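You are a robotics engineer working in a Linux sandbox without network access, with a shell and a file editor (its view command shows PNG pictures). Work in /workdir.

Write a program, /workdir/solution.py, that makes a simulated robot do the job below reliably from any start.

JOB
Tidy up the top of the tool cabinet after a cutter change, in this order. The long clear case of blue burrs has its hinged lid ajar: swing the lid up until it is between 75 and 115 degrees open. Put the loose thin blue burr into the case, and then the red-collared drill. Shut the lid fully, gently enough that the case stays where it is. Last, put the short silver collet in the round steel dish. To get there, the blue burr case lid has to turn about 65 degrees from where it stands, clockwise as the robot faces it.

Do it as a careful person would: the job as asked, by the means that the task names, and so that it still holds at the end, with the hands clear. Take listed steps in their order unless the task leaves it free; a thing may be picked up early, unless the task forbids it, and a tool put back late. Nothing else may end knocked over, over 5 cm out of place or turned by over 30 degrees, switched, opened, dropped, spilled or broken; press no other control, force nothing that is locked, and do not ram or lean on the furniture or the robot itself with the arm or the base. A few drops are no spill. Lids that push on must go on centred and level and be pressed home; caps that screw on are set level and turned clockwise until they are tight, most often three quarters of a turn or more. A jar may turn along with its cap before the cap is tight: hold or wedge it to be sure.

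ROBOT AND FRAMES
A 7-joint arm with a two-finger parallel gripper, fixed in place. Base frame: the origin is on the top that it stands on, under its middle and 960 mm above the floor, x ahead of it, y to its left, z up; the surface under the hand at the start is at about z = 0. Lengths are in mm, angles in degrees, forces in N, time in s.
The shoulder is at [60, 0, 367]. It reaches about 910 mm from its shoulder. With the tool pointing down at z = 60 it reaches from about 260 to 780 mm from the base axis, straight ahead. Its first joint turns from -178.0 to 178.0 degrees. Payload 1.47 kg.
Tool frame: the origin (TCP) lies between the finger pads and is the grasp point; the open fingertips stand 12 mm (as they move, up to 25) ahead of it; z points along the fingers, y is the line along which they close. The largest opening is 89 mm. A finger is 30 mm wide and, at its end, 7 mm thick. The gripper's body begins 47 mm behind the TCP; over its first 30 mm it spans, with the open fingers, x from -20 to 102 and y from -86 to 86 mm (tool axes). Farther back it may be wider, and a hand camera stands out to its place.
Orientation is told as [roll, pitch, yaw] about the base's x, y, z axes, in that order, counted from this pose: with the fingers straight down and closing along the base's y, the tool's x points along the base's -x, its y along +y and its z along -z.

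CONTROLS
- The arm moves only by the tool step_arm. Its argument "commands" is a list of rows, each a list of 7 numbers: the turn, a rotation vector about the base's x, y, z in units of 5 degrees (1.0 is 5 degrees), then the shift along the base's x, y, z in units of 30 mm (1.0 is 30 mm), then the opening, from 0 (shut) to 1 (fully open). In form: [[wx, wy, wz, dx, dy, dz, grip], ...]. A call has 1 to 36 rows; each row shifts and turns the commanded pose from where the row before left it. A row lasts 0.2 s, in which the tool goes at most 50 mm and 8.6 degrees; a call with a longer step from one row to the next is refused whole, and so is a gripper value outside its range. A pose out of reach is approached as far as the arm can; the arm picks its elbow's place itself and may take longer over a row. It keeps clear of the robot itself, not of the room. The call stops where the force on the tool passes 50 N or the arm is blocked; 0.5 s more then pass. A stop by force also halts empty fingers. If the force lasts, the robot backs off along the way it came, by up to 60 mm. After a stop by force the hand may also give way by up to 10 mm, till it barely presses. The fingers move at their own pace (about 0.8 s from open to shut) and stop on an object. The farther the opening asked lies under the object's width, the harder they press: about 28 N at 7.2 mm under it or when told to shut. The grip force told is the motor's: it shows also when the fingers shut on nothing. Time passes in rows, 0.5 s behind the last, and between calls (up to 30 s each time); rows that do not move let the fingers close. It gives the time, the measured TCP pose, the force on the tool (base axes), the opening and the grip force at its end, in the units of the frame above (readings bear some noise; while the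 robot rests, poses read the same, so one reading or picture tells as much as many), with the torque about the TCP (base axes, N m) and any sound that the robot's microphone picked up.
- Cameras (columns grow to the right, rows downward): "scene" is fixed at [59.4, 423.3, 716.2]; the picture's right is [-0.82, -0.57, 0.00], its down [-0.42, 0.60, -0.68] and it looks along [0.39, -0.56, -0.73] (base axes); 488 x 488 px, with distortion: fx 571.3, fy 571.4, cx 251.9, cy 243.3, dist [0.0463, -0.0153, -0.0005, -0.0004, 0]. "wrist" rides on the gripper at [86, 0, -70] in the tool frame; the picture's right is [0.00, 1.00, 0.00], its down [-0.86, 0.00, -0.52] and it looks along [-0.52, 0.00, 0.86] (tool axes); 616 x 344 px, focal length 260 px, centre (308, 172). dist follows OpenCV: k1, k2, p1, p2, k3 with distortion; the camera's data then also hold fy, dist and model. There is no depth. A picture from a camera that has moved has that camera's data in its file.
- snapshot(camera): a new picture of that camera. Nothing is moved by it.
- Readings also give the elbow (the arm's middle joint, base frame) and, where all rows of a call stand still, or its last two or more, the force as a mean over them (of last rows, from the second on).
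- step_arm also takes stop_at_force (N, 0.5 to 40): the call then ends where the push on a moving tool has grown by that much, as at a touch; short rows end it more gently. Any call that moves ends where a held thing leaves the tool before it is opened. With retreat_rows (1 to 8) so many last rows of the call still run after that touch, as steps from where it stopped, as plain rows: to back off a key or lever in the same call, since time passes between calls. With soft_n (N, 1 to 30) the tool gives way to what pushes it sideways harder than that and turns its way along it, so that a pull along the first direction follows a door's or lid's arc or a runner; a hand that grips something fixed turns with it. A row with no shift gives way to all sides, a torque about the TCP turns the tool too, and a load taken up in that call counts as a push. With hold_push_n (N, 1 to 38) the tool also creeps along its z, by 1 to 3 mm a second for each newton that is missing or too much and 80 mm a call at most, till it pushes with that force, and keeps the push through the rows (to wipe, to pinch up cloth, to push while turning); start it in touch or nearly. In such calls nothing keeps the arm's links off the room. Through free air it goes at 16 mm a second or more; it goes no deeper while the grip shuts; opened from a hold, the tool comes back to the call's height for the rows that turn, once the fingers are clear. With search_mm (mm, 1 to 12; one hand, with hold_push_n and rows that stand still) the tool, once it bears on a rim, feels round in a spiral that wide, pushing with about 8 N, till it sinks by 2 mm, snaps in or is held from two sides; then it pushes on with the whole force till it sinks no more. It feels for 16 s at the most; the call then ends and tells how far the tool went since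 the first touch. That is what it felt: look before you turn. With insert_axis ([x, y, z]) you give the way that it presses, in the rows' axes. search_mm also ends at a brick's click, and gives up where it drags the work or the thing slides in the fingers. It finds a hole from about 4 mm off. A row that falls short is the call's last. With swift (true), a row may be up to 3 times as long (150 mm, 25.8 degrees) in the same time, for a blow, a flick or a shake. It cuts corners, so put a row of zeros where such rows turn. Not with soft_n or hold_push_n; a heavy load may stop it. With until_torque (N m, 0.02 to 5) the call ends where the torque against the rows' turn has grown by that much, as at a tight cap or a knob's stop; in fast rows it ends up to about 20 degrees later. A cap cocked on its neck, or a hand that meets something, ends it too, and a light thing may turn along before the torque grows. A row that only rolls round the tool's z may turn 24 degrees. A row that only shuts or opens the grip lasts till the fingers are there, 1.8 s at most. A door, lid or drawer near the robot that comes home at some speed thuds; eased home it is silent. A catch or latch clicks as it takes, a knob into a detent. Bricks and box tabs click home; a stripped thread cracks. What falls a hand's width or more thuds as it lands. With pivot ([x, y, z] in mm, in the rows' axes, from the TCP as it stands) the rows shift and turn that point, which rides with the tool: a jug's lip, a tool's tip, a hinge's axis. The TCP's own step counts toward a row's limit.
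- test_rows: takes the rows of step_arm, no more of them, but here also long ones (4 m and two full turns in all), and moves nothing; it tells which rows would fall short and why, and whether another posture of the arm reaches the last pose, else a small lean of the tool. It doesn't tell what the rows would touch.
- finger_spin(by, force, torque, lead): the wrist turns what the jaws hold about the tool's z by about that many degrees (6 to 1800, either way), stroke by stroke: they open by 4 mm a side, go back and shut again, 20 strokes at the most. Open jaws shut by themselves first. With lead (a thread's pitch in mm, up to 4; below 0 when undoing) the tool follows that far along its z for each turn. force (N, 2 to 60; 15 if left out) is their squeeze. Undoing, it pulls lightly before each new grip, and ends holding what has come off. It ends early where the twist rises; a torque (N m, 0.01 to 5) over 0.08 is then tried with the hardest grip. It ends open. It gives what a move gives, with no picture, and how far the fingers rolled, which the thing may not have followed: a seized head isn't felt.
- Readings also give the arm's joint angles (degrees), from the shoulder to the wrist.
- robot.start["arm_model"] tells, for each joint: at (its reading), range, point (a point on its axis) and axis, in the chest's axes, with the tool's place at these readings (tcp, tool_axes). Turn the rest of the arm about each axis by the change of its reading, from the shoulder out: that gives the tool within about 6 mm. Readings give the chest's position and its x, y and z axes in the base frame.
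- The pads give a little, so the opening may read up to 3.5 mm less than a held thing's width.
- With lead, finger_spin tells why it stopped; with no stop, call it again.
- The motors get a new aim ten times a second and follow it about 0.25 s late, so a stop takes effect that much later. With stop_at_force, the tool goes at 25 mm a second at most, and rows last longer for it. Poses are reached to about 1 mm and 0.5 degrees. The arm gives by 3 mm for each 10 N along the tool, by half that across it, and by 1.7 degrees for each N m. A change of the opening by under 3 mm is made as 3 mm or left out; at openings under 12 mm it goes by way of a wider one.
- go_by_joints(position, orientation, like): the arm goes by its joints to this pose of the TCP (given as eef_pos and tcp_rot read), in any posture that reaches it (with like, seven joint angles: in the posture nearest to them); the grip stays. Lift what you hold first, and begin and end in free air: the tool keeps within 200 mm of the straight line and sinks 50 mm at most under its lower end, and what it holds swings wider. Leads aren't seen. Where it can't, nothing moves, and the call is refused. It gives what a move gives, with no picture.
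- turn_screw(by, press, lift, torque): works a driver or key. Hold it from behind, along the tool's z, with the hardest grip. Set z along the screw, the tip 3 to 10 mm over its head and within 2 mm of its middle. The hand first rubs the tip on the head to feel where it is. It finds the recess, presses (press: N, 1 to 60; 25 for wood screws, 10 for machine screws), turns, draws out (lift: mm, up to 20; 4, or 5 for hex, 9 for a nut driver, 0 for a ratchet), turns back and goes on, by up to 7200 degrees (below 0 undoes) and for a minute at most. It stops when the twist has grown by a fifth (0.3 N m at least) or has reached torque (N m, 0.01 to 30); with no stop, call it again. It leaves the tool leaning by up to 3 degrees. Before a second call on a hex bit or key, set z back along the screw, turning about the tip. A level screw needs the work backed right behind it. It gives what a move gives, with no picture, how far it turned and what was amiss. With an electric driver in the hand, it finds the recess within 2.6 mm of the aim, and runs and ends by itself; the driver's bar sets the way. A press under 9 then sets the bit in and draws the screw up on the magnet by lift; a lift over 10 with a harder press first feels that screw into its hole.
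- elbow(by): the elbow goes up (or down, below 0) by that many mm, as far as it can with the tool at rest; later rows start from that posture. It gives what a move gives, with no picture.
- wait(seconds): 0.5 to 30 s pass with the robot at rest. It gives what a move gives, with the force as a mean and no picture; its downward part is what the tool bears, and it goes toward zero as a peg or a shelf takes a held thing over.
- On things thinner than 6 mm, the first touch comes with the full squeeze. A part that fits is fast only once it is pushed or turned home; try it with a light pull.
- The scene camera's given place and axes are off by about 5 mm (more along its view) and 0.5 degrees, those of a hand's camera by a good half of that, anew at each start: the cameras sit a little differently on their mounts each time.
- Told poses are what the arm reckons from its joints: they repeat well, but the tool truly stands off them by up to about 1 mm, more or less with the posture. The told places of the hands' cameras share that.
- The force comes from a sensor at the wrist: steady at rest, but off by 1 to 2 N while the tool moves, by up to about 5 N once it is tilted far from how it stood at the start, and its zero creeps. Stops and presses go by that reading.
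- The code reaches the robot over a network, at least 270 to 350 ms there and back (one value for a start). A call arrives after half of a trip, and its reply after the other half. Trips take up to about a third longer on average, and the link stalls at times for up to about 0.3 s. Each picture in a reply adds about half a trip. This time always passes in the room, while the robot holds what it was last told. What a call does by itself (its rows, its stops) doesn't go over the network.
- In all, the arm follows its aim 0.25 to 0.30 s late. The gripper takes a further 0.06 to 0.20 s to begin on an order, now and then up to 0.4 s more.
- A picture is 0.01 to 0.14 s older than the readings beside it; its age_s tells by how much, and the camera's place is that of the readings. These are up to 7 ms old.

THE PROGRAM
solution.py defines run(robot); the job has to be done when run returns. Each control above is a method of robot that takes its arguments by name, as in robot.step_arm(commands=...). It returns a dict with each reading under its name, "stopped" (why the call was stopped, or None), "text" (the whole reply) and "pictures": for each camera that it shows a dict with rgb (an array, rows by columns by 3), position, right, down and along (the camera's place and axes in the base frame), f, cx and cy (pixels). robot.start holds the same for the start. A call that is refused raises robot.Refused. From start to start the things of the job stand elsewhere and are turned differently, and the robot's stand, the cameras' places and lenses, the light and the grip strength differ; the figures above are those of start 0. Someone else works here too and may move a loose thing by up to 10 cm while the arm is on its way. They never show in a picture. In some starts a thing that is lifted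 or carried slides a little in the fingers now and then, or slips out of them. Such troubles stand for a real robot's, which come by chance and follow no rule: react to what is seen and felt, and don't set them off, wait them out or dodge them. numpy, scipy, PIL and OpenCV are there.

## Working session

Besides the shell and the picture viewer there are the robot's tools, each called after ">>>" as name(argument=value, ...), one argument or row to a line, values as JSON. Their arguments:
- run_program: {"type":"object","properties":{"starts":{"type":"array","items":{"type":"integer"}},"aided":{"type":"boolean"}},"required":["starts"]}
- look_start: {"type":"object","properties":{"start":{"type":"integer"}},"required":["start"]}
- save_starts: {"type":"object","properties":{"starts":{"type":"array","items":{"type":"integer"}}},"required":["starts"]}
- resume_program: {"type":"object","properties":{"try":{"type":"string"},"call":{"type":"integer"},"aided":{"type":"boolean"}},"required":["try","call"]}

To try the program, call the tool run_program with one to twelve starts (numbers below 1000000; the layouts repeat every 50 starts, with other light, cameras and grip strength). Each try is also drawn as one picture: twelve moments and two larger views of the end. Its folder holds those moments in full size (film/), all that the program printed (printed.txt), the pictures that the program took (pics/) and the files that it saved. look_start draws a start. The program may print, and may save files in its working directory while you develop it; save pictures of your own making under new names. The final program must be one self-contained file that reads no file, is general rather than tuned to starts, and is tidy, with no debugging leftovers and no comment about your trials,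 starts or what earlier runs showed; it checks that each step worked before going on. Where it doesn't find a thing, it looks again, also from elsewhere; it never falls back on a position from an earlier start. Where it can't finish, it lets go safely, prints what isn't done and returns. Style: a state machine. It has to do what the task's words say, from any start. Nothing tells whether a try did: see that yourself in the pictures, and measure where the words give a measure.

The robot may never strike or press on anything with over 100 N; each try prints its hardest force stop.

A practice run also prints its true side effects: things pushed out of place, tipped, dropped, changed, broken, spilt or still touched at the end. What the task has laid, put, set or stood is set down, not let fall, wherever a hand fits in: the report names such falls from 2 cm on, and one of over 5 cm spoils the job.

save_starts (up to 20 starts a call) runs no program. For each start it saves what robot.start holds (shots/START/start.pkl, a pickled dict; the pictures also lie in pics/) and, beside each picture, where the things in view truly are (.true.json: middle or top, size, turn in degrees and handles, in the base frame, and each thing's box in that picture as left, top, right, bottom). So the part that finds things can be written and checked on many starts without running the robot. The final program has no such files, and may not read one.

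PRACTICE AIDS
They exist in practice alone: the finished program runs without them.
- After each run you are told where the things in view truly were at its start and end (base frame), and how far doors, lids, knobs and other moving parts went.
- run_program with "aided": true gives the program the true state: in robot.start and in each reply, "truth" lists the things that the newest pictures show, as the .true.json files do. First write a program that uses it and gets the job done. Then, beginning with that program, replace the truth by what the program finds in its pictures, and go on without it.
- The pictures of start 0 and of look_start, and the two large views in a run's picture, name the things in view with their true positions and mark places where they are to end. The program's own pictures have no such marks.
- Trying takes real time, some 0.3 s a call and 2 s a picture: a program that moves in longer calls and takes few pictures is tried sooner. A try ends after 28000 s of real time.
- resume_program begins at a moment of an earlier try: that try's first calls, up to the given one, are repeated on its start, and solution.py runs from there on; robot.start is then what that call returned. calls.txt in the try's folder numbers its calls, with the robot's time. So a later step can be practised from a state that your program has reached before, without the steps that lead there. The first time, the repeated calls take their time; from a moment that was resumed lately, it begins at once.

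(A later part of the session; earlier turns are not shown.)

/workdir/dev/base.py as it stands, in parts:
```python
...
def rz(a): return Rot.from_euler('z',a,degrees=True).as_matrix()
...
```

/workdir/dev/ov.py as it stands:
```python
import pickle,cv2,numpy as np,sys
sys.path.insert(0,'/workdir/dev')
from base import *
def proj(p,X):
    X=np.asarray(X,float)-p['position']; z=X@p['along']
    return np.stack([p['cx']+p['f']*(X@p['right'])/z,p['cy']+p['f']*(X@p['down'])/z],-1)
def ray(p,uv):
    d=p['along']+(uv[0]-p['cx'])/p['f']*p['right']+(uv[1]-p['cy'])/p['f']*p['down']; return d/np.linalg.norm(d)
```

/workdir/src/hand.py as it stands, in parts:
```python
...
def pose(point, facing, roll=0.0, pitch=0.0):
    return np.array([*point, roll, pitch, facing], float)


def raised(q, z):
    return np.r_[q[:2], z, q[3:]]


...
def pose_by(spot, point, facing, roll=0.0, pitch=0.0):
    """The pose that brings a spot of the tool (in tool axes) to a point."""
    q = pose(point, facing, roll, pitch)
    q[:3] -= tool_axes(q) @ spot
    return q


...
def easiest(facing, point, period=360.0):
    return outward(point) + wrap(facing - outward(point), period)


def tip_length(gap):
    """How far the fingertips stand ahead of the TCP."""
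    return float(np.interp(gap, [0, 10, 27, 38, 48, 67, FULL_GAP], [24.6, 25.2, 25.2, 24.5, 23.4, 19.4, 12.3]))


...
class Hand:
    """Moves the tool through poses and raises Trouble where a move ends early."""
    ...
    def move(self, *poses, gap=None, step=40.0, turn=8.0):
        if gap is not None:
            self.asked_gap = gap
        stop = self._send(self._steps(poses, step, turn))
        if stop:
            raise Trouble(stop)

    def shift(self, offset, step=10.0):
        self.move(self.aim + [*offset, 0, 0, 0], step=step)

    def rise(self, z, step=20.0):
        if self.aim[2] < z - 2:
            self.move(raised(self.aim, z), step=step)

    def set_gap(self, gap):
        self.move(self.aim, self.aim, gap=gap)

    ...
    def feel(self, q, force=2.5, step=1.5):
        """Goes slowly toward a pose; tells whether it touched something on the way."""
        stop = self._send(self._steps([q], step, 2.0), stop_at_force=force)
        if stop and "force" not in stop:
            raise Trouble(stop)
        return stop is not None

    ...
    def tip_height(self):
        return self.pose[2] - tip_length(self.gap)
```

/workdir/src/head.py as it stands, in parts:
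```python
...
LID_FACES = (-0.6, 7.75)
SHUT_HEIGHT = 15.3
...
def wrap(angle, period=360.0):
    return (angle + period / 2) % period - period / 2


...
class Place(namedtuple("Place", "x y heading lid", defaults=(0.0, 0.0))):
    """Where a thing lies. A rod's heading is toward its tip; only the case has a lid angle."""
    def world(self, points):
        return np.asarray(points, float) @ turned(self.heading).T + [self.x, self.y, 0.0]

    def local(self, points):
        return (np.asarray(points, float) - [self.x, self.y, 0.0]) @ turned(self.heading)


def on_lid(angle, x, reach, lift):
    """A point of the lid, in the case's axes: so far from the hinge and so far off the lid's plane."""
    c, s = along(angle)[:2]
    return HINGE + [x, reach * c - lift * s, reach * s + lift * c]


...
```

```bash
cd /workdir; cat dev/base.py | head -60; cat shots/0/pics/000_scene.true.json | python3 -c "
import json,sys
d=json.load(sys.stdin)
for t in d['things']: print(t)
print({k:v for k,v in d.items() if k!='things'})"; ls runs/019_start2 runs/019_start2/film; cat runs/019_start2/printed.txt
```

```text
import numpy as np, cv2, pickle, json
from scipy.spatial.transform import Rotation as Rot
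R0=np.diag([-1.,1.,-1.])
def rot_of(rpy): return Rot.from_euler('xyz',rpy,degrees=True).as_matrix()@R0
def rpy_of(R): return Rot.from_matrix(R@R0).as_euler('xyz',degrees=True)
def rz(a): return Rot.from_euler('z',a,degrees=True).as_matrix()
def wrap(a,per=360): return (a+per/2)%per-per/2
def az(p): return np.degrees(np.arctan2(p[1],p[0]-60))
def unwrap(yaw,p,per=360): return az(p)+180+wrap(yaw-az(p)-180,per)
CAM=np.array([86.,0,-70])
def P(p,yaw,pitch=0,roll=0): return np.array([*p,roll,pitch,yaw],float)
class Arm:
    def __init__(s,robot):
        s.r=robot; s.last=robot.start; s.grip=min(1,robot.start['finger_gap']/88.8)
        s.c=np.r_[s.p,s.last['tcp_rot']]
    @property
    def p(s): return np.array(s.last['eef_pos'],float)
    def sync(s):
        r=np.array(s.last['tcp_rot'],float); r[2]=s.c[5]+wrap(r[2]-s.c[5]); s.c=np.r_[s.p,r]
    def log(s,t,q):
        L=s.last
        print(t,np.round(q,1).tolist(),'->',L['eef_pos'],L['tcp_rot'],'F',L['wrist_force'],'gap',L['finger_gap'],L['gripper_force'],'J',[int(j) for j in L['joint angles']],'t',L['clock'],L['stopped'] and L['stopped'][:60],[l for l in L['text'].split('\n') if l.split(':')[0] not in L and not l.startswith(('joints allow','stopped in'))],[k for k in L if 'sound' in k])
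    def joints(s,q):
        like=[az(q),0,0,120,0,55,az(q)+180-q[5]]
        s.last=s.r.go_by_joints(position=q[:3].tolist(),orientation=[q[3],q[4],wrap(q[5])],like=like); s.c=q.copy(); s.log('joints',q)
    def rows(s,qs,v,w):
        rows=[]; a=s.c
        for b in qs:
            n=int(max(1,np.ceil(np.linalg.norm((b-a)[:3])/v),np.ceil(np.abs((b-a)[3:]).sum()/w)))
            for k in range(n):
                u,x=a+(b-a)*k/n,a+(b-a)*(k+1)/n
                rv=Rot.from_matrix(rot_of(x[3:])@rot_of(u[3:]).T).as_rotvec(degrees=True)
                rows.append([*(rv/5).tolist(),*((x-u)[:3]/30).tolist(),float(s.grip)])
            a=b
        return rows
    def go(s,*qs,grip=None,v=45,w=8,hold=0,**k):
        if grip is not None: s.grip=grip
        qs=qs or [s.c]
        rows=s.rows(qs,v,w)+[[0]*6+[float(s.grip)]]*hold
        for i in range(0,len(rows),36):
            s.last=s.r.step_arm(commands=rows[i:i+36],**k)
            if s.last['stopped']: break
        s.c=qs[-1].copy()
        err=np.linalg.norm(s.p-s.c[:3]),Rot.from_matrix(rot_of(s.last['tcp_rot'])@rot_of(s.c[3:]).T).magnitude()*57.3
        s.log('go',s.c)
        if s.last['stopped']: s.sync()
        elif err[0]>4 or err[1]>2.5: print('SHORT',err); s.sync()
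        return s.last
    def by(s,d,**k): return s.go(s.c+np.r_[d,0,0,0],**k)
    def shot(s,name=None,cam='wrist'):
        L=s.r.snapshot(camera=cam)
        if name: pickle.dump(dict(L,pose=s.last),open(f'{name}.pkl','wb'))
        return L
def truth(L): return {t['name']:t for t in (L['truth']['things'] if isinstance(L['truth'],dict) else L['truth'])}
def report(L,names=('blue burr case','blue burr case lid','2.1 mm blue burr','red-collared drill','spare collet')):
    T=truth(L)
    print('    ',' | '.join(n[-8:]+' '+str([v for k,v in T[n].items() if k in('centre','yaw','now','tilt')]) for n in names if n in T))
{'name': 'blue burr case lid', 'centre': [420.0, 77.0, 28.0], 'handles': [[409.0, 98.0, 40.0]], 'moves': 'turns', 'axis': [0.88, 0.47, 0.0], 'pivot': [429.0, 59.0, 8.0], 'now': 29.9, 'shut_open': [0.0, 175.0], 'box': [151, 310, 215, 334]}
{'name': '2.1 mm blue burr', 'centre': [430.0, 220.0, 1.0], 'size': [3.0, 3.0, 38.0], 'yaw': 180.0, 'tilt': 90, 'foot_top_z': [0.0, 3.0], 'box': [100, 388, 122, 410]}
{'name': 'blue burr case', 'centre': [417.0, 83.0, 7.0], 'size': [84.0, 52.0, 14.0], 'yaw': 28.0, 'tilt': 0, 'foot_top_z': [0.0, 14.0], 'box': [152, 312, 215, 351]}
{'name': 'red-collared drill', 'centre': [350.0, 220.0, 3.0], 'size': [7.0, 6.0, 38.0], 'yaw': 180.0, 'tilt': 90, 'foot_top_z': [-2.0, 8.0], 'box': [146, 419, 166, 443]}
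{'name': 'spare collet', 'centre': [350.0, -11.0, 5.0], 'size': [11.0, 10.0, 18.0], 'yaw': 180.0, 'tilt': 90, 'foot_top_z': [0.0, 10.0], 'box': [252, 305, 263, 317]}
{'name': 'screw dish', 'centre': [487.0, -110.0, 11.0], 'size': [91.0, 91.0, 21.0], 'yaw': -12.0, 'tilt': 0, 'foot_top_z': [0.0, 21.0], 'box': [197, 210, 252, 252]}
{'name': '1.8 mm blue burr', 'centre': [435.0, 88.0, 7.0], 'size': [3.0, 3.0, 38.0], 'yaw': 28.0, 'tilt': 90, 'foot_top_z': [6.0, 9.0], 'box': [169, 317, 176, 339]}
{'name': '1.7 mm blue burr', 'centre': [429.0, 84.0, 7.0], 'size': [3.0, 3.0, 38.0], 'yaw': 28.0, 'tilt': 90, 'foot_top_z': [6.0, 9.0], 'box': [174, 317, 181, 340]}
{'name': '1.6 mm blue burr', 'centre': [422.0, 81.0, 7.0], 'size': [3.0, 3.0, 38.0], 'yaw': 28.0, 'tilt': 90, 'foot_top_z': [6.0, 9.0], 'box': [179, 318, 186, 340]}
{'name': '1.5 mm blue burr', 'centre': [416.0, 78.0, 7.0], 'size': [3.0, 3.0, 38.0], 'yaw': 28.0, 'tilt': 90, 'foot_top_z': [6.0, 9.0], 'box': [184, 318, 191, 340]}
{'name': '1.4 mm blue burr', 'centre': [409.0, 74.0, 7.0], 'size': [3.0, 3.0, 38.0], 'yaw': 28.0, 'tilt': 90, 'foot_top_z': [6.0, 9.0], 'box': [189, 319, 196, 341]}
{'name': '1.2 mm blue burr', 'centre': [403.0, 71.0, 7.0], 'size': [3.0, 3.0, 38.0], 'yaw': 28.0, 'tilt': 90, 'foot_top_z': [6.0, 9.0], 'box': [194, 320, 200, 341]}
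{'name': 'collared gold burr', 'centre': [396.0, 67.0, 7.0], 'size': [3.0, 3.0, 38.0], 'yaw': 28.0, 'tilt': 90, 'foot_top_z': [6.0, 9.0], 'box': [199, 320, 205, 342]}
{'name': '1.0 mm blue burr', 'centre': [390.0, 64.0, 7.0], 'size': [3.0, 3.0, 38.0], 'yaw': 28.0, 'tilt': 90, 'foot_top_z': [6.0, 9.0], 'box': [204, 321, 210, 342]}
{'name': 'spare nut', 'centre': [484.0, -87.0, 4.0], 'size': [12.0, 10.0, 5.0], 'yaw': 8.0, 'tilt': 0, 'foot_top_z': [1.0, 6.0], 'box': [215, 242, 221, 247]}
{'name': 'spare nut', 'centre': [470.0, -96.0, 4.0], 'size': [12.0, 10.0, 5.0], 'yaw': -12.0, 'tilt': 0, 'foot_top_z': [1.0, 6.0], 'box': [225, 242, 231, 247]}
{'time_s': 0.0}
runs/019_start2:
calls.txt
film
film.png
log.txt
pics
printed.txt
solution.py
views.pkl

runs/019_start2/film:
00_0s.png
01_12s.png
02_41s.png
03_63s.png
04_86s.png
05_112s.png
06_144s.png
07_174s.png
08_209s.png
09_245s.png
10_290s.png
11_318s.png
> survey:open 0 | > open_lid:open 2 | > open_lid:open 7 | > pick:burr 8 | > lay_in_case:burr 11 |   in hand [-6.2  0.2 27. ] tip 25.4 90 [ -6.7   0.  -90.    0. ]
> check_case:burr 12 |   in case burr [25.5  1.4  7. ] 2.0 90 lid 101.8
> pick:drill 13 | > pick:drill 16 | > lay_in_case:drill 20 |   in hand [-2.3 -0.1 28. ] tip 25.5 90 [-3.1  0.   0.   0. ]
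> check_case:drill 21 |   in case drill [33.2 -2.1 12. ] -13.0 89 lid 101.8
> shut_lid:shut 22 | shut_lid: the lid is not shut
> recover:shut 24 | > shut_lid:shut 25 | shut_lid: the lid is not shut
> recover:shut 27 | > shut_lid:shut 28 | shut_lid: the lid is not shut
> recover:shut 30 | > shut_lid:shut 31 | shut_lid: the lid is not shut
> recover:shut 33 | > shut_lid:shut 34 | shut_lid: the lid is not shut
> recover:shut 36 | > shut_lid:shut 37 | shut_lid: the lid is not shut
> recover:shut 39 | > shut_lid:shut 40 | shut_lid: the lid is not shut
> recover:shut 42 | > shut_lid:shut 43 | shut_lid: the lid is not shut
> recover:shut 45 | > shut_lid:shut 46 | shut_lid: the lid is not shut
> recover:shut 48 | Not done: shut the lid
Not done: put the collet in the dish
moved case 7 ['open_lid:open'] [332.0, 177.0, 7.0] [335.0, 179.0, 7.0] [332. 177. 130.]
moved drill 15 ['pick:drill'] [300.0, 270.0, 3.0] [216.0, 257.0, 3.0] [301. 273.  65.]
moved drill 16 ['pick:drill'] [216.0, 257.0, 3.0] [202.0, 255.0, 3.0] [300. 271. 130.]
```

View /workdir/start0/pics/000_scene.png

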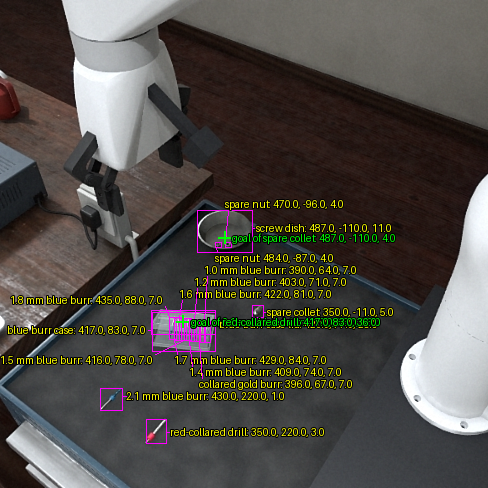

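View /workdir/start0/pics/000_wrist.png

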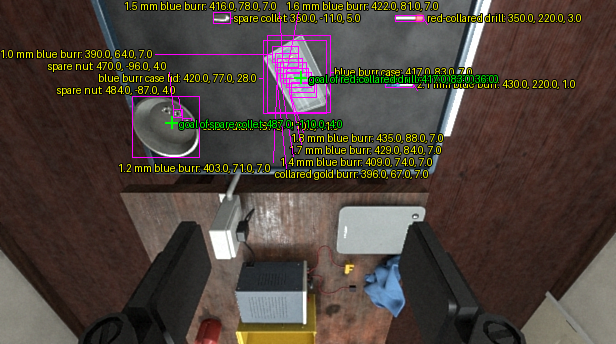

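```bash
cd /workdir; cat > dev/data.py <<'E'
import pickle,glob,sys,numpy as np,cv2
sys.path.insert(0,'/workdir'); sys.path.insert(0,'/workdir/dev')
def views(pat='runs/0*/views.pkl'):
    for f in sorted(glob.glob('/workdir/'+pat)):
        for i,v in enumerate(pickle.load(open(f,'rb'))):
            v['id']=f.split('/')[-2]+':%d'%i
            yield v
E
grep -h "in case drill" runs/01[34]*/printed.txt runs/019*/printed.txt; cat > /tmp/u.py <<'E'
import sys; sys.path.insert(0,'/workdir/dev')
from data import *
from ov import proj
out=[]
for v in views():
    if v['state'][0]=='check_case:drill' and v['uses']:
        c=v['truth']['red-collared drill']; u=proj(v['pic'],c['centre']).astype(int)
        print(v['id'],c)
        im=v['pic']['rgb'][max(0,u[1]-40):u[1]+40,u[0]-40:u[0]+40,::-1]
        im=cv2.resize(im,(400,400),interpolation=cv2.INTER_CUBIC); cv2.putText(im,v['id'],(5,20),0,.6,(0,255,255),1); out.append(im)
while len(out)%4: out.append(out[0]*0)
cv2.imwrite('/tmp/a.png',np.vstack([np.hstack(out[i:i+4]) for i in range(0,len(out),4)]))
E
python3 /tmp/u.py; grep -n "lay_in_case:drill\|pick:drill" runs/019_start2/log.txt | tail -22 | cut -c1-220
```

```text
> check_case:drill 17 |   in case drill [33.6  3.6  8. ] -27.0 105 lid 98.1
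> check_case:drill 17 |   in case drill [32.5 -1.8  9. ] 9.0 86 lid 101.0
> check_case:drill 21 |   in case drill [30.9  2.2  9. ] -34.0 108 lid 100.8
> check_case:drill 20 |   in case drill [32.1  1.3  8. ] -23.0 106 lid 102.3
> check_case:drill 21 |   in case drill [33.2 -2.1 12. ] -13.0 89 lid 101.8
> check_case:drill 17 |   in case drill [34.  -1.8  9. ] 177.0 90 lid 102.1
> check_case:drill 20 |   in case drill [33.5  2.1  8. ] -25.0 105 lid 102.3
> check_case:drill 17 |   in case drill [33.5 -0.8  9. ] 177.0 92 lid 104.5
> check_case:drill 17 |   in case drill [33.2 -2.2  9. ] 155.0 85 lid 102.4
> check_case:drill 17 |   in case drill [36.  3.  9.] -23.0 107 lid 100.5
013_start0:17 {'name': 'red-collared drill', 'centre': [446.0, 100.0, 8.0], 'size': [7.0, 6.0, 38.0], 'yaw': 1.0, 'tilt': 105, 'foot_top_z': [-1.0, 17.0]}
019_start1:17 {'name': 'red-collared drill', 'centre': [425.0, 188.0, 9.0], 'size': [7.0, 6.0, 38.0], 'yaw': 30.0, 'tilt': 86, 'foot_top_z': [3.0, 15.0]}
019_start13:21 {'name': 'red-collared drill', 'centre': [292.0, -170.0, 9.0], 'size': [7.0, 6.0, 38.0], 'yaw': 140.0, 'tilt': 108, 'foot_top_z': [-2.0, 19.0]}
019_start15:20 {'name': 'red-collared drill', 'centre': [370.0, 204.0, 8.0], 'size': [7.0, 6.0, 38.0], 'yaw': 160.0, 'tilt': 106, 'foot_top_z': [-1.0, 18.0]}
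019_start2:21 {'name': 'red-collared drill', 'centre': [313.0, 204.0, 12.0], 'size': [7.0, 6.0, 38.0], 'yaw': 122.0, 'tilt': 89, 'foot_top_z': [8.0, 17.0]}
019_start20:17 {'name': 'red-collared drill', 'centre': [184.0, 356.0, 9.0], 'size': [7.0, 6.0, 38.0], 'yaw': 62.0, 'tilt': 90, 'foot_top_z': [6.0, 12.0]}
019_start34:20 {'name': 'red-collared drill', 'centre': [377.0, 168.0, 8.0], 'size': [7.0, 6.0, 38.0], 'yaw': -92.0, 'tilt': 105, 'foot_top_z': [-1.0, 18.0]}
019_start37:17 {'name': 'red-collared drill', 'centre': [333.0, 141.0, 9.0], 'size': [7.0, 6.0, 38.0], 'yaw': -65.0, 'tilt': 92, 'foot_top_z': [6.0, 13.0]}
019_start4:17 {'name': 'red-collared drill', 'centre': [212.0, -407.0, 9.0], 'size': [7.0, 6.0, 38.0], 'yaw': 115.0, 'tilt': 85, 'foot_top_z': [3.0, 15.0]}
019_start9:17 {'name': 'red-collared drill', 'centre': [386.0, 148.0, 9.0], 'size': [7.0, 6.0, 38.0], 'yaw': -23.0, 'tilt': 107, 'foot_top_z': [-2.0, 19.0]}
48:48 pick:drill step 2  [300.4, 273.0, 105.1] [0, 0, 90] F [0.0, 0.1, -0.1] gap 22.0 J [11, 38, 50, 122, 132, -41, 4] 82.3  
49:49 pick:drill step 7  [300.4, 270.7, 130.5] [0, 0, 138] F [-0.1, -0.3, 0.0] gap 0.0 J [0, 43, 65, 124, 125, -49, -37] 84.6  
50:50 pick:drill snapshot {'camera': 'wrist'}
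51:51 pick:drill step 3  [202.5, 254.3, 130.0] [0, 0, 151] F [-0.2, -0.6, 0.0] gap 0.0 J [3, 34, 72, 140, 126, -42, -32] 86.5  
52:52 pick:drill snapshot {'camera': 'wrist'}
53:53 pick:drill step 13  [203.7, 257.6, 105.6] [0, 0, -106] F [-0.2, -0.1, 0.5] gap 22.0 J [0, 54, 78, 143, 104, -55, -118] 90.3  
54:54 pick:drill step 1  [203.8, 257.5, 105.6] [0, 0, -106] F [-0.3, -0.4, 0.2] gap 22.0 J [0, 54, 78, 143, 104, -55, -118] 91.3  
55:55 pick:drill snapshot {'camera': 'wrist'}
56:56 pick:drill step 2  [203.6, 257.6, 65.4] [0, 0, -106] F [0.0, -0.4, 0.3] gap 22.0 J [4, 56, 70, 144, 97, -51, -113] 93.0  
57:57 pick:drill snapshot {'camera': 'wrist'}
58:58 pick:drill step 3  [203.7, 257.7, 39.6] [0, 0, -106] F [0.0, -0.3, 0.1] gap 22.0 J [7, 58, 65, 144, 91, -50, -109] 94.9  
59:59 pick:drill step 14 2.5 [203.3, 257.8, 25.3] [0, 0, -106] F [-0.1, -0.3, 0.9] gap 22.0 J [9, 59, 62, 143, 88, -49, -107] 98.2 stopped in row 12: the force on the tool changed by as much as was ask 
60:60 pick:drill step 1  [203.6, 257.7, 26.5] [0, 0, -106] F [-0.1, -0.4, 0.3] gap 22.0 J [9, 59, 62, 143, 88, -49, -107] 99.3  
61:61 pick:drill step 2  [203.6, 257.8, 26.4] [0, 0, -106] F [-0.1, -0.5, 0.3] gap 6.5 J [9, 59, 62, 143, 88, -49, -107] 100.9  
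62:62 pick:drill step 4  [203.8, 257.9, 51.2] [0, 0, -106] F [0.0, -0.1, 0.0] gap 6.5 J [6, 56, 67, 144, 93, -50, -110] 102.5  
63:63 lay_in_case:drill step 10  [265.5, 156.7, 50.5] [0, 0, -135] F [-0.4, -0.2, -0.2] gap 6.5 J [-16, 49, 66, 152, 92, -43, -99] 105.3  
64:64 lay_in_case:drill snapshot {'camera': 'wrist'}
65:65 lay_in_case:drill step 6  [313.9, 205.3, 50.6] [0, 0, -135] F [-0.1, -0.3, 0.0] gap 6.5 J [-10, 55, 63, 135, 100, -48, -111] 107.8  
66:66 lay_in_case:drill step 3  [315.0, 206.0, 40.8] [0, 0, -135] F [0.2, -0.3, 0.1] gap 6.5 J [-9, 56, 62, 135, 98, -48, -110] 109.2  
67:67 lay_in_case:drill step 2  [314.9, 206.0, 40.7] [0, 0, -135] F [0.1, -0.4, 0.2] gap 14.1 J [-9, 56, 62, 135, 98, -48, -110] 110.7  
68:68 lay_in_case:drill step 3  [314.4, 205.6, 56.3] [0, 0, -135] F [-0.1, -0.2, -0.3] gap 14.1 J [-11, 55, 65, 135, 100, -49, -112] 112.1  
69:69 lay_in_case:drill step 3  [314.9, 206.1, 104.7] [0, 0, -135] F [-0.4, -0.3, 0.3] gap 14.1 J [-16, 52, 73, 135, 109, -54, -118] 113.5  
```

View /tmp/a.png

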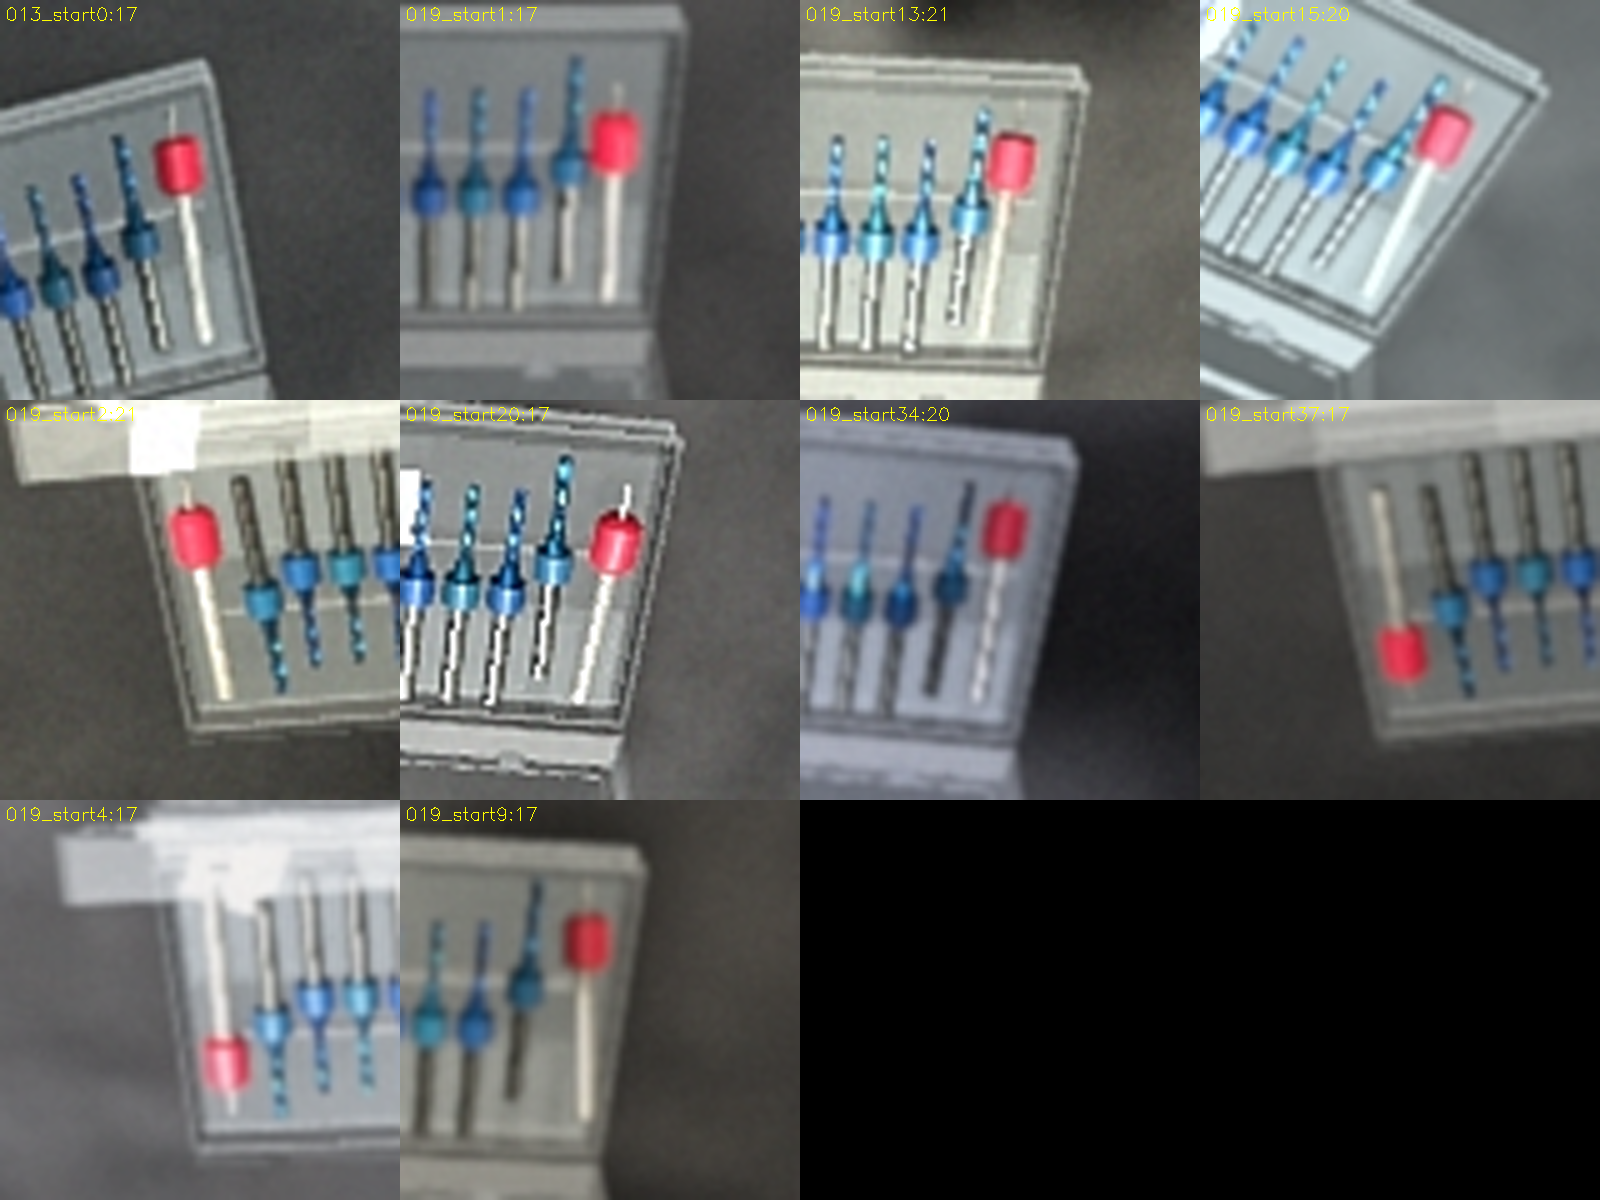

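```bash
cd /workdir; cat > dev/x1.py <<'E'
def things(L): return {t['name']:t for t in (L['truth']['things'] if isinstance(L['truth'],dict) else L['truth'])}
def run(robot):
    h=Hand(robot); h.asked_gap=0.0
    def rep(tag):
        T=things(robot.snapshot(camera='wrist')); T={**things(robot.snapshot(camera='scene')),**T}
        c=T['blue burr case']; case=Place(*c['centre'][:2],c['yaw'])
        print(tag,[(case.local(T[n]['centre']).round(1).tolist(),T[n]['tilt'],T[n]['yaw'],T[n]['foot_top_z']) for n in('red-collared drill','2.1 mm blue burr') if n in T],c['centre'],c['yaw'])
        return case
    case=rep('start')
    f=h.pose[5]; f+=wrap(case.heading+90-f,180)
    spot=np.array([-2.3,0,tip_length(h.gap)])
    d=pose_by(spot,case.world([33.5,-2,15.5]),f)
    h.move(raised(d,h.aim[2]),step=12); h.move(d,step=4); h.set_gap(14); h.shift([0,0,16],6); h.rise(90); rep('dropped')
    h.set_gap(0)
    for y,F in((-2,2.5),(-2,10),(7,2.5),(-8,2.5)):
        q=pose(case.world([31,y,17+24.6]),f); h.move(raised(q,h.aim[2]),q,step=20)
        t=h.feel(raised(q,24.6+4),F,1.0); z=h.tip_height(); h.rise(90); rep(f'press {y} {F} {t} tip {z:.1f}')
E
cat src/head.py src/hand.py dev/x1.py > solution.py
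```

```text
(no output)
```

>>> resume_program(
  try="019_start2",
  call=63,
  aided=true,
)

```text
start 2: the program ran to its end; ended at 140 s after 30 calls; force stops 0; side effects: none; picture: runs/020_start2/film.png
truly, at the start (base frame, mm): blue burr case lid middle [337.0, 182.0, 28.0], turned to 29.9 degrees (shut 0.0, open 175.0); 2.1 mm blue burr middle [380.0, 270.0, 1.0], turned 180.0 degrees; blue burr case middle [332.0, 177.0, 7.0], turned 135.0 degrees; red-collared drill middle [300.0, 270.0, 3.0], turned 180.0 degrees; spare collet middle [300.0, 39.0, 5.0], turned 180.0 degrees; screw dish middle [290.0, -38.0, 11.0], turned 179.0 degrees; spare nut middle [310.0, -48.0, 4.0], turned 179.0 degrees; spare nut middle [298.0, -60.0, 4.0], turned -161.0 degrees; spare nut middle [311.0, -33.0, 4.0], turned -141.0 degrees; bench supply plug middle [728.0, -17.0, -75.0], turned 180.0 degrees; 1.0 mm blue burr middle [358.0, 156.0, 7.0], turned 135.0 degrees; collared gold burr middle [353.0, 161.0, 7.0], turned 135.0 degrees
truly, at the end (base frame, mm): blue burr case lid middle [364.0, 207.0, 33.0], turned to 102.0 degrees (shut 0.0, open 175.0); 2.1 mm blue burr middle [318.0, 197.0, 7.0], turned 136.0 degrees; blue burr case middle [336.0, 179.0, 7.0], turned 134.0 degrees; red-collared drill middle [314.0, 204.0, 13.0], turned 132.0 degrees; spare collet middle [300.0, 39.0, 5.0], turned 180.0 degrees; screw dish middle [290.0, -38.0, 11.0], turned 179.0 degrees; 1.8 mm blue burr middle [326.0, 195.0, 7.0], turned 135.0 degrees; 1.7 mm blue burr middle [331.0, 190.0, 7.0], turned 135.0 degrees; 1.6 mm blue burr middle [336.0, 185.0, 7.0], turned 134.0 degrees; 1.5 mm blue burr middle [341.0, 179.0, 7.0], turned 135.0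 degrees; 1.4 mm blue burr middle [346.0, 174.0, 7.0], turned 135.0 degrees; 1.2 mm blue burr middle [352.0, 169.0, 7.0], turned 135.0 degrees; collared gold burr middle [357.0, 164.0, 7.0], turned 135.0 degrees; 1.0 mm blue burr middle [362.0, 158.0, 7.0], turned 135.0 degrees; top tool cabinet drawer middle [180.0, 219.0, -88.0], slid to 0.0 (shut 0.0, open 375.0); spare nut middle [311.0, -33.0, 4.0], turned -141.0 degrees
truly, parts that move: blue burr case lid turns from 0 (shut) to 175 (open) degrees: 29.9 at the start, 29.9 to 102 on the way, 102 at the end; top tool cabinet drawer slides from 0 (shut) to 375 (open) mm: 0 at the start, 0 to 0 on the way, 0 at the end; second tool cabinet drawer slides from 0 (shut) to 375 (open) mm: 0 at the start, 0 to 0 on the way, 0 at the end
start [([33.2, 67.2, 28.0], 90, 131.0, [24.0, 32.0]), ([25.5, 1.4, 7.0], 90, 137.0, [6.0, 9.0])] [335.0, 179.0, 7.0] 135.0
dropped [([33.2, -0.7, 13.0], 90, 133.0, [9.0, 16.0]), ([25.5, 1.4, 7.0], 90, 137.0, [6.0, 9.0])] [335.0, 179.0, 7.0] 135.0
press -2 2.5 True tip 15.8 [([33.2, -2.1, 13.0], 90, 134.0, [9.0, 16.0]), ([25.5, 0.0, 7.0], 90, 137.0, [6.0, 9.0])] [335.0, 179.0, 7.0] 135.0
press -2 10 True tip 15.3 [([33.2, -2.1, 13.0], 90, 133.0, [9.0, 16.0]), ([25.5, 0.0, 7.0], 90, 137.0, [6.0, 9.0])] [335.0, 179.0, 7.0] 135.0
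press 7 2.5 True tip 13.3 [([33.2, -2.1, 12.0], 89, 117.0, [8.0, 17.0]), ([25.5, 0.0, 7.0], 90, 137.0, [6.0, 9.0])] [335.0, 179.0, 7.0] 135.0
press -8 2.5 True tip 15.6 [([33.3, -1.5, 13.0], 90, 132.0, [9.0, 16.0]), ([25.5, 0.4, 7.0], 90, 136.0, [6.0, 9.0])] [336.0, 179.0, 7.0] 134.0
```

```bash
cd /workdir; grep -n "lay_in_case:drill" runs/019_start1/log.txt | cut -c1-150; grep "in hand" runs/019_start1/printed.txt; cat > dev/x1.py <<'E'
def things(L): return {t['name']:t for t in (L['truth']['things'] if isinstance(L['truth'],dict) else L['truth'])}
X,Y=35.5,-4.5
def run(robot):
    h=Hand(robot); h.asked_gap=0.0
    def rep(tag):
        T=things(robot.snapshot(camera='wrist')); T={**things(robot.snapshot(camera='scene')),**T}
        c=T['blue burr case']; case=Place(*c['centre'][:2],c['yaw'])
        print(tag,[(case.local(T[n]['centre']).round(1).tolist(),T[n]['tilt'],T[n]['yaw'],T[n]['foot_top_z']) for n in('red-collared drill','2.1 mm blue burr') if n in T],c['centre'],c['yaw'],T['blue burr case lid']['now'])
        return case,T
    case,T=rep('start')
    q=h.pose; m=Place(q[0],q[1],q[5]).local(T['red-collared drill']['centre'])
    f=h.pose[5]; f+=wrap(case.heading+90-f,180)
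    spot=np.array([m[0],0,tip_length(h.gap)])
    d=pose_by(spot,case.world([X,Y,15.5]),f)
    h.move(raised(d,h.aim[2]),step=12); h.move(d,step=4); h.set_gap(14); h.shift([0,0,16],6); h.rise(105); rep('dropped')
    h.set_gap(0)
    facing=easiest(case.heading,case,180)
    def tip_at(angle,back=0):
        point = on_lid(angle, 0.0, 45, LID_FACES[1]) - [0.0, 7.0+back, 0.0]
        return pose(case.world(point + [0.0, 0.0, tip_length(0)]), facing)
    h.move(raised(tip_at(112,12),105),tip_at(112,12),step=15)
    h.move(*[tip_at(a) for a in np.linspace(112,10,35)])
    t=h.feel(raised(h.aim,SHUT_HEIGHT+24.6-6),3.0,1.0); print(t,h.tip_height(),'click' in h.text); h.rise(105); rep('shut')
E
cat src/head.py src/hand.py dev/x1.py > solution.py
```

```text
53:53 lay_in_case:drill step 6  [401.8, 250.5, 51.4] [0, 0, -69] F [0.4, -0.2, -0.3] gap 6.3 J [38, 26, -1, 137, 3, 16, -77] 94.3  
54:54 lay_in_case:drill snapshot {'camera': 'wrist'}
55:55 lay_in_case:drill step 6  [424.6, 191.8, 51.2] [0, 0, -69] F [0.4, -0.1, -0.2] gap 6.3 J [29, 25, -1, 139, 2, 14, -85] 97.0  
56:56 lay_in_case:drill step 3  [425.0, 191.5, 40.3] [0, 0, -69] F [0.1, -0.1, 0.4] gap 6.3 J [29, 27, -1, 139, 2, 13, -85] 98.5  
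57:57 lay_in_case:drill step 2  [424.8, 191.4, 40.3] [0, 0, -69] F [0.0, 0.0, 0.4] gap 14.1 J [29, 27, -1, 139, 2, 13, -85] 100.5  
58:58 lay_in_case:drill step 3  [424.5, 191.4, 55.8] [0, 0, -69] F [0.4, 0.2, -0.3] gap 14.1 J [29, 24, -1, 140, 2, 15, -85] 102.0  
59:59 lay_in_case:drill step 3  [424.4, 191.5, 104.7] [0, 0, -69] F [0.1, 0.3, -0.5] gap 14.1 J [29, 15, -1, 141, 1, 23, -84] 103.5  
> survey:open 0 | > open_lid:open 2 | > open_lid:open 7 | > pick:burr 8 | > lay_in_case:burr 11 |   in hand [ 1.2 -0.2 27. ] tip 25.7 90 [ 0.6  0.  90.   0. ]
> pick:drill 13 | > lay_in_case:drill 16 |   in hand [-3.7  0.1 28. ] tip 26.4 90 [-3.  0. -0.  0.]
```

>>> resume_program(
  try="019_start1",
  call=53,
  aided=true,
)

```text
start 1: the program ran to its end; ended at 125 s after 16 calls; force stops 0; side effects: none; picture: runs/021_start1/film.png
truly, at the start (base frame, mm): blue burr case lid middle [395.0, 175.0, 28.0], turned to 29.9 degrees (shut 0.0, open 175.0); 2.1 mm blue burr middle [430.0, 270.0, 1.0], turned 180.0 degrees; blue burr case middle [393.0, 181.0, 7.0], turned 21.0 degrees; red-collared drill middle [350.0, 270.0, 3.0], turned 180.0 degrees; spare collet middle [350.0, 39.0, 5.0], turned 180.0 degrees; screw dish middle [463.0, -39.0, 11.0], turned -128.0 degrees; spare nut middle [472.0, -19.0, 4.0], turned -88.0 degrees; spare nut middle [483.0, -29.0, 4.0], turned -128.0 degrees; spare nut middle [485.0, -46.0, 4.0], turned -108.0 degrees; 1.4 mm blue burr middle [384.0, 173.0, 7.0], turned 21.0 degrees; 1.5 mm blue burr middle [391.0, 176.0, 7.0], turned 21.0 degrees; 1.2 mm blue burr middle [377.0, 170.0, 7.0], turned 21.0 degrees; 1.6 mm blue burr middle [398.0, 178.0, 7.0], turned 21.0 degrees; collared gold burr middle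 [371.0, 168.0, 7.0], turned 21.0 degrees; 1.7 mm blue burr middle [405.0, 181.0, 7.0], turned 21.0 degrees; 1.0 mm blue burr middle [364.0, 165.0, 7.0], turned 21.0 degrees
truly, at the end (base frame, mm): blue burr case lid middle [395.0, 178.0, 15.0], turned to -0.0 degrees (shut 0.0, open 175.0); 2.1 mm blue burr middle [419.0, 188.0, 7.0], turned 21.0 degrees; blue burr case middle [395.0, 178.0, 7.0], turned 21.0 degrees; red-collared drill middle [428.0, 187.0, 9.0], turned 27.0 degrees; spare collet middle [350.0, 39.0, 5.0], turned 180.0 degrees; screw dish middle [463.0, -39.0, 11.0], turned -128.0 degrees; 1.5 mm blue burr middle [393.0, 173.0, 7.0], turned 21.0 degrees; 1.6 mm blue burr middle [400.0, 176.0, 7.0], turned 21.0 degrees; 1.4 mm blue burr middle [386.0, 170.0, 7.0], turned 21.0 degrees; 1.7 mm blue burr middle [407.0, 178.0, 7.0], turned 21.0 degrees; 1.2 mm blue burr middle [380.0, 168.0, 7.0], turned 21.0 degrees; 1.8 mm blue burr middle [414.0, 181.0, 7.0], turned 21.0 degrees; collared gold burr middle [373.0, 165.0, 7.0], turned 21.0 degrees; 1.0 mm blue burr middle [366.0, 162.0, 7.0], turned 21.0 degrees; spare nut middle [472.0, -19.0, 4.0], turned -88.0 degrees; top tool cabinet drawer middle [230.0, 219.0, -88.0], slid to 0.0 (shut 0.0, open 375.0)
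truly, parts that move: blue burr case lid turns from 0 (shut) to 175 (open) degrees: 29.9 at the start, -0 to 101 on the way, -0 at the end; top tool cabinet drawer slides from 0 (shut) to 375 (open) mm: 0 at the start, 0 to 0 on the way, 0 at the end
start [([33.1, 61.2, 28.0], 90, -162.0, [24.0, 33.0]), ([26.3, 1.7, 7.0], 90, 21.0, [6.0, 9.0])] [394.0, 178.0, 7.0] 21.0 100.9
dropped [([34.0, -3.4, 9.0], 86, 27.0, [3.0, 15.0]), ([26.3, 1.7, 7.0], 90, 21.0, [6.0, 9.0])] [394.0, 178.0, 7.0] 21.0 101.0
True 15.699999999999996 True
shut [([34.0, -3.4, 9.0], 86, 27.0, [3.0, 15.0]), ([26.0, 0.7, 7.0], 90, 21.0, [6.0, 9.0])] [395.0, 178.0, 7.0] 21.0 -0.0
```

```bash
cd /workdir; cat > /tmp/u.py <<'E'
import sys; sys.path.insert(0,'/workdir/dev')
from data import *
from ov import proj,rz
N={'burr':'2.1 mm blue burr','drill':'red-collared drill','collet':'spare collet'}
rows={}
for v in views():
    for u in v['uses']:
        if u[1] in N and u[0] in('search','find') and N[u[1]] in v['truth']:
            t=v['truth'][N[u[1]]]; z=round(v['pose'][2]/5)*5
            if z not in(130,65): continue
            s=np.arange(-32,32,.32); X=np.stack(np.meshgrid(s,s[40:-40]),-1); X=np.dstack([X,X[...,0]*0])@rz(t['yaw']+90).T+t['centre']
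            U=proj(v['pic'],X).astype(np.float32)
            im=cv2.remap(v['pic']['rgb'][...,::-1].copy(),U,None,cv2.INTER_CUBIC)
            rows.setdefault(v['id'].split(':')[0],{})[(u[1],z)]=im
keys=[(k,z) for k in N for z in(130,65)]
cv2.imwrite('/tmp/a.png',np.vstack([np.hstack([r.get(k,np.zeros((120,200,3),np.uint8)) for k in keys]) for r in rows.values()]))
E
python3 /tmp/u.py
```

```text
(no output)
```

View /tmp/a.png

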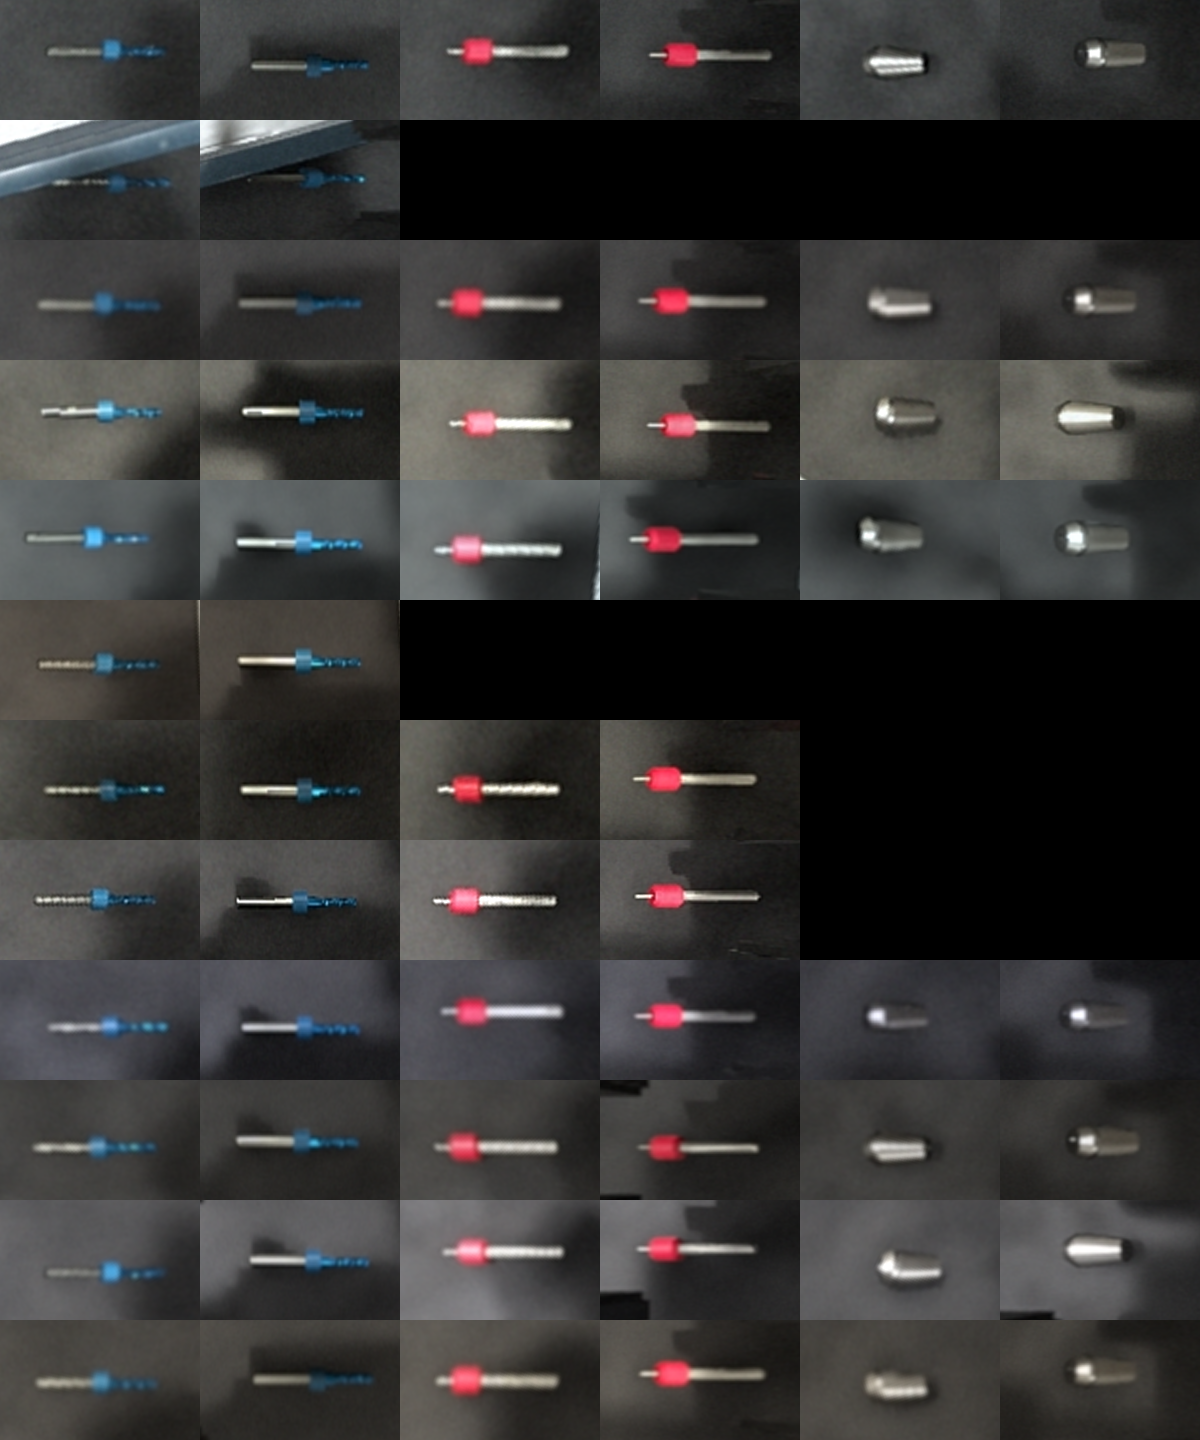

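```bash
cd /workdir; cat > /tmp/u.py <<'E'
import sys; sys.path.insert(0,'/workdir/dev')
from data import *
out=[]
for v in views('runs/019_start13/views.pkl'):
    if v['cam']=='wrist':
        im=v['pic']['rgb'][:,108:508,::-1].copy(); cv2.putText(im,v['id'].split(':')[1]+' '+v['state'][0]+' '+str([u[:2] for u in v['uses']]),(2,14),0,.38,(0,255,255),1); out.append(im)
print(len(out))
out=[out[i] for i in (0,1,2,3,4,5,6,7,8,9,-12,-11,-10,-9,-8,-7,-6,-3,-2,-1)]
while len(out)%4: out.append(out[0]*0)
cv2.imwrite('/tmp/a.png',np.vstack([np.hstack(out[i:i+4]) for i in range(0,len(out),4)]))
E
python3 /tmp/u.py
```

```text
29
```

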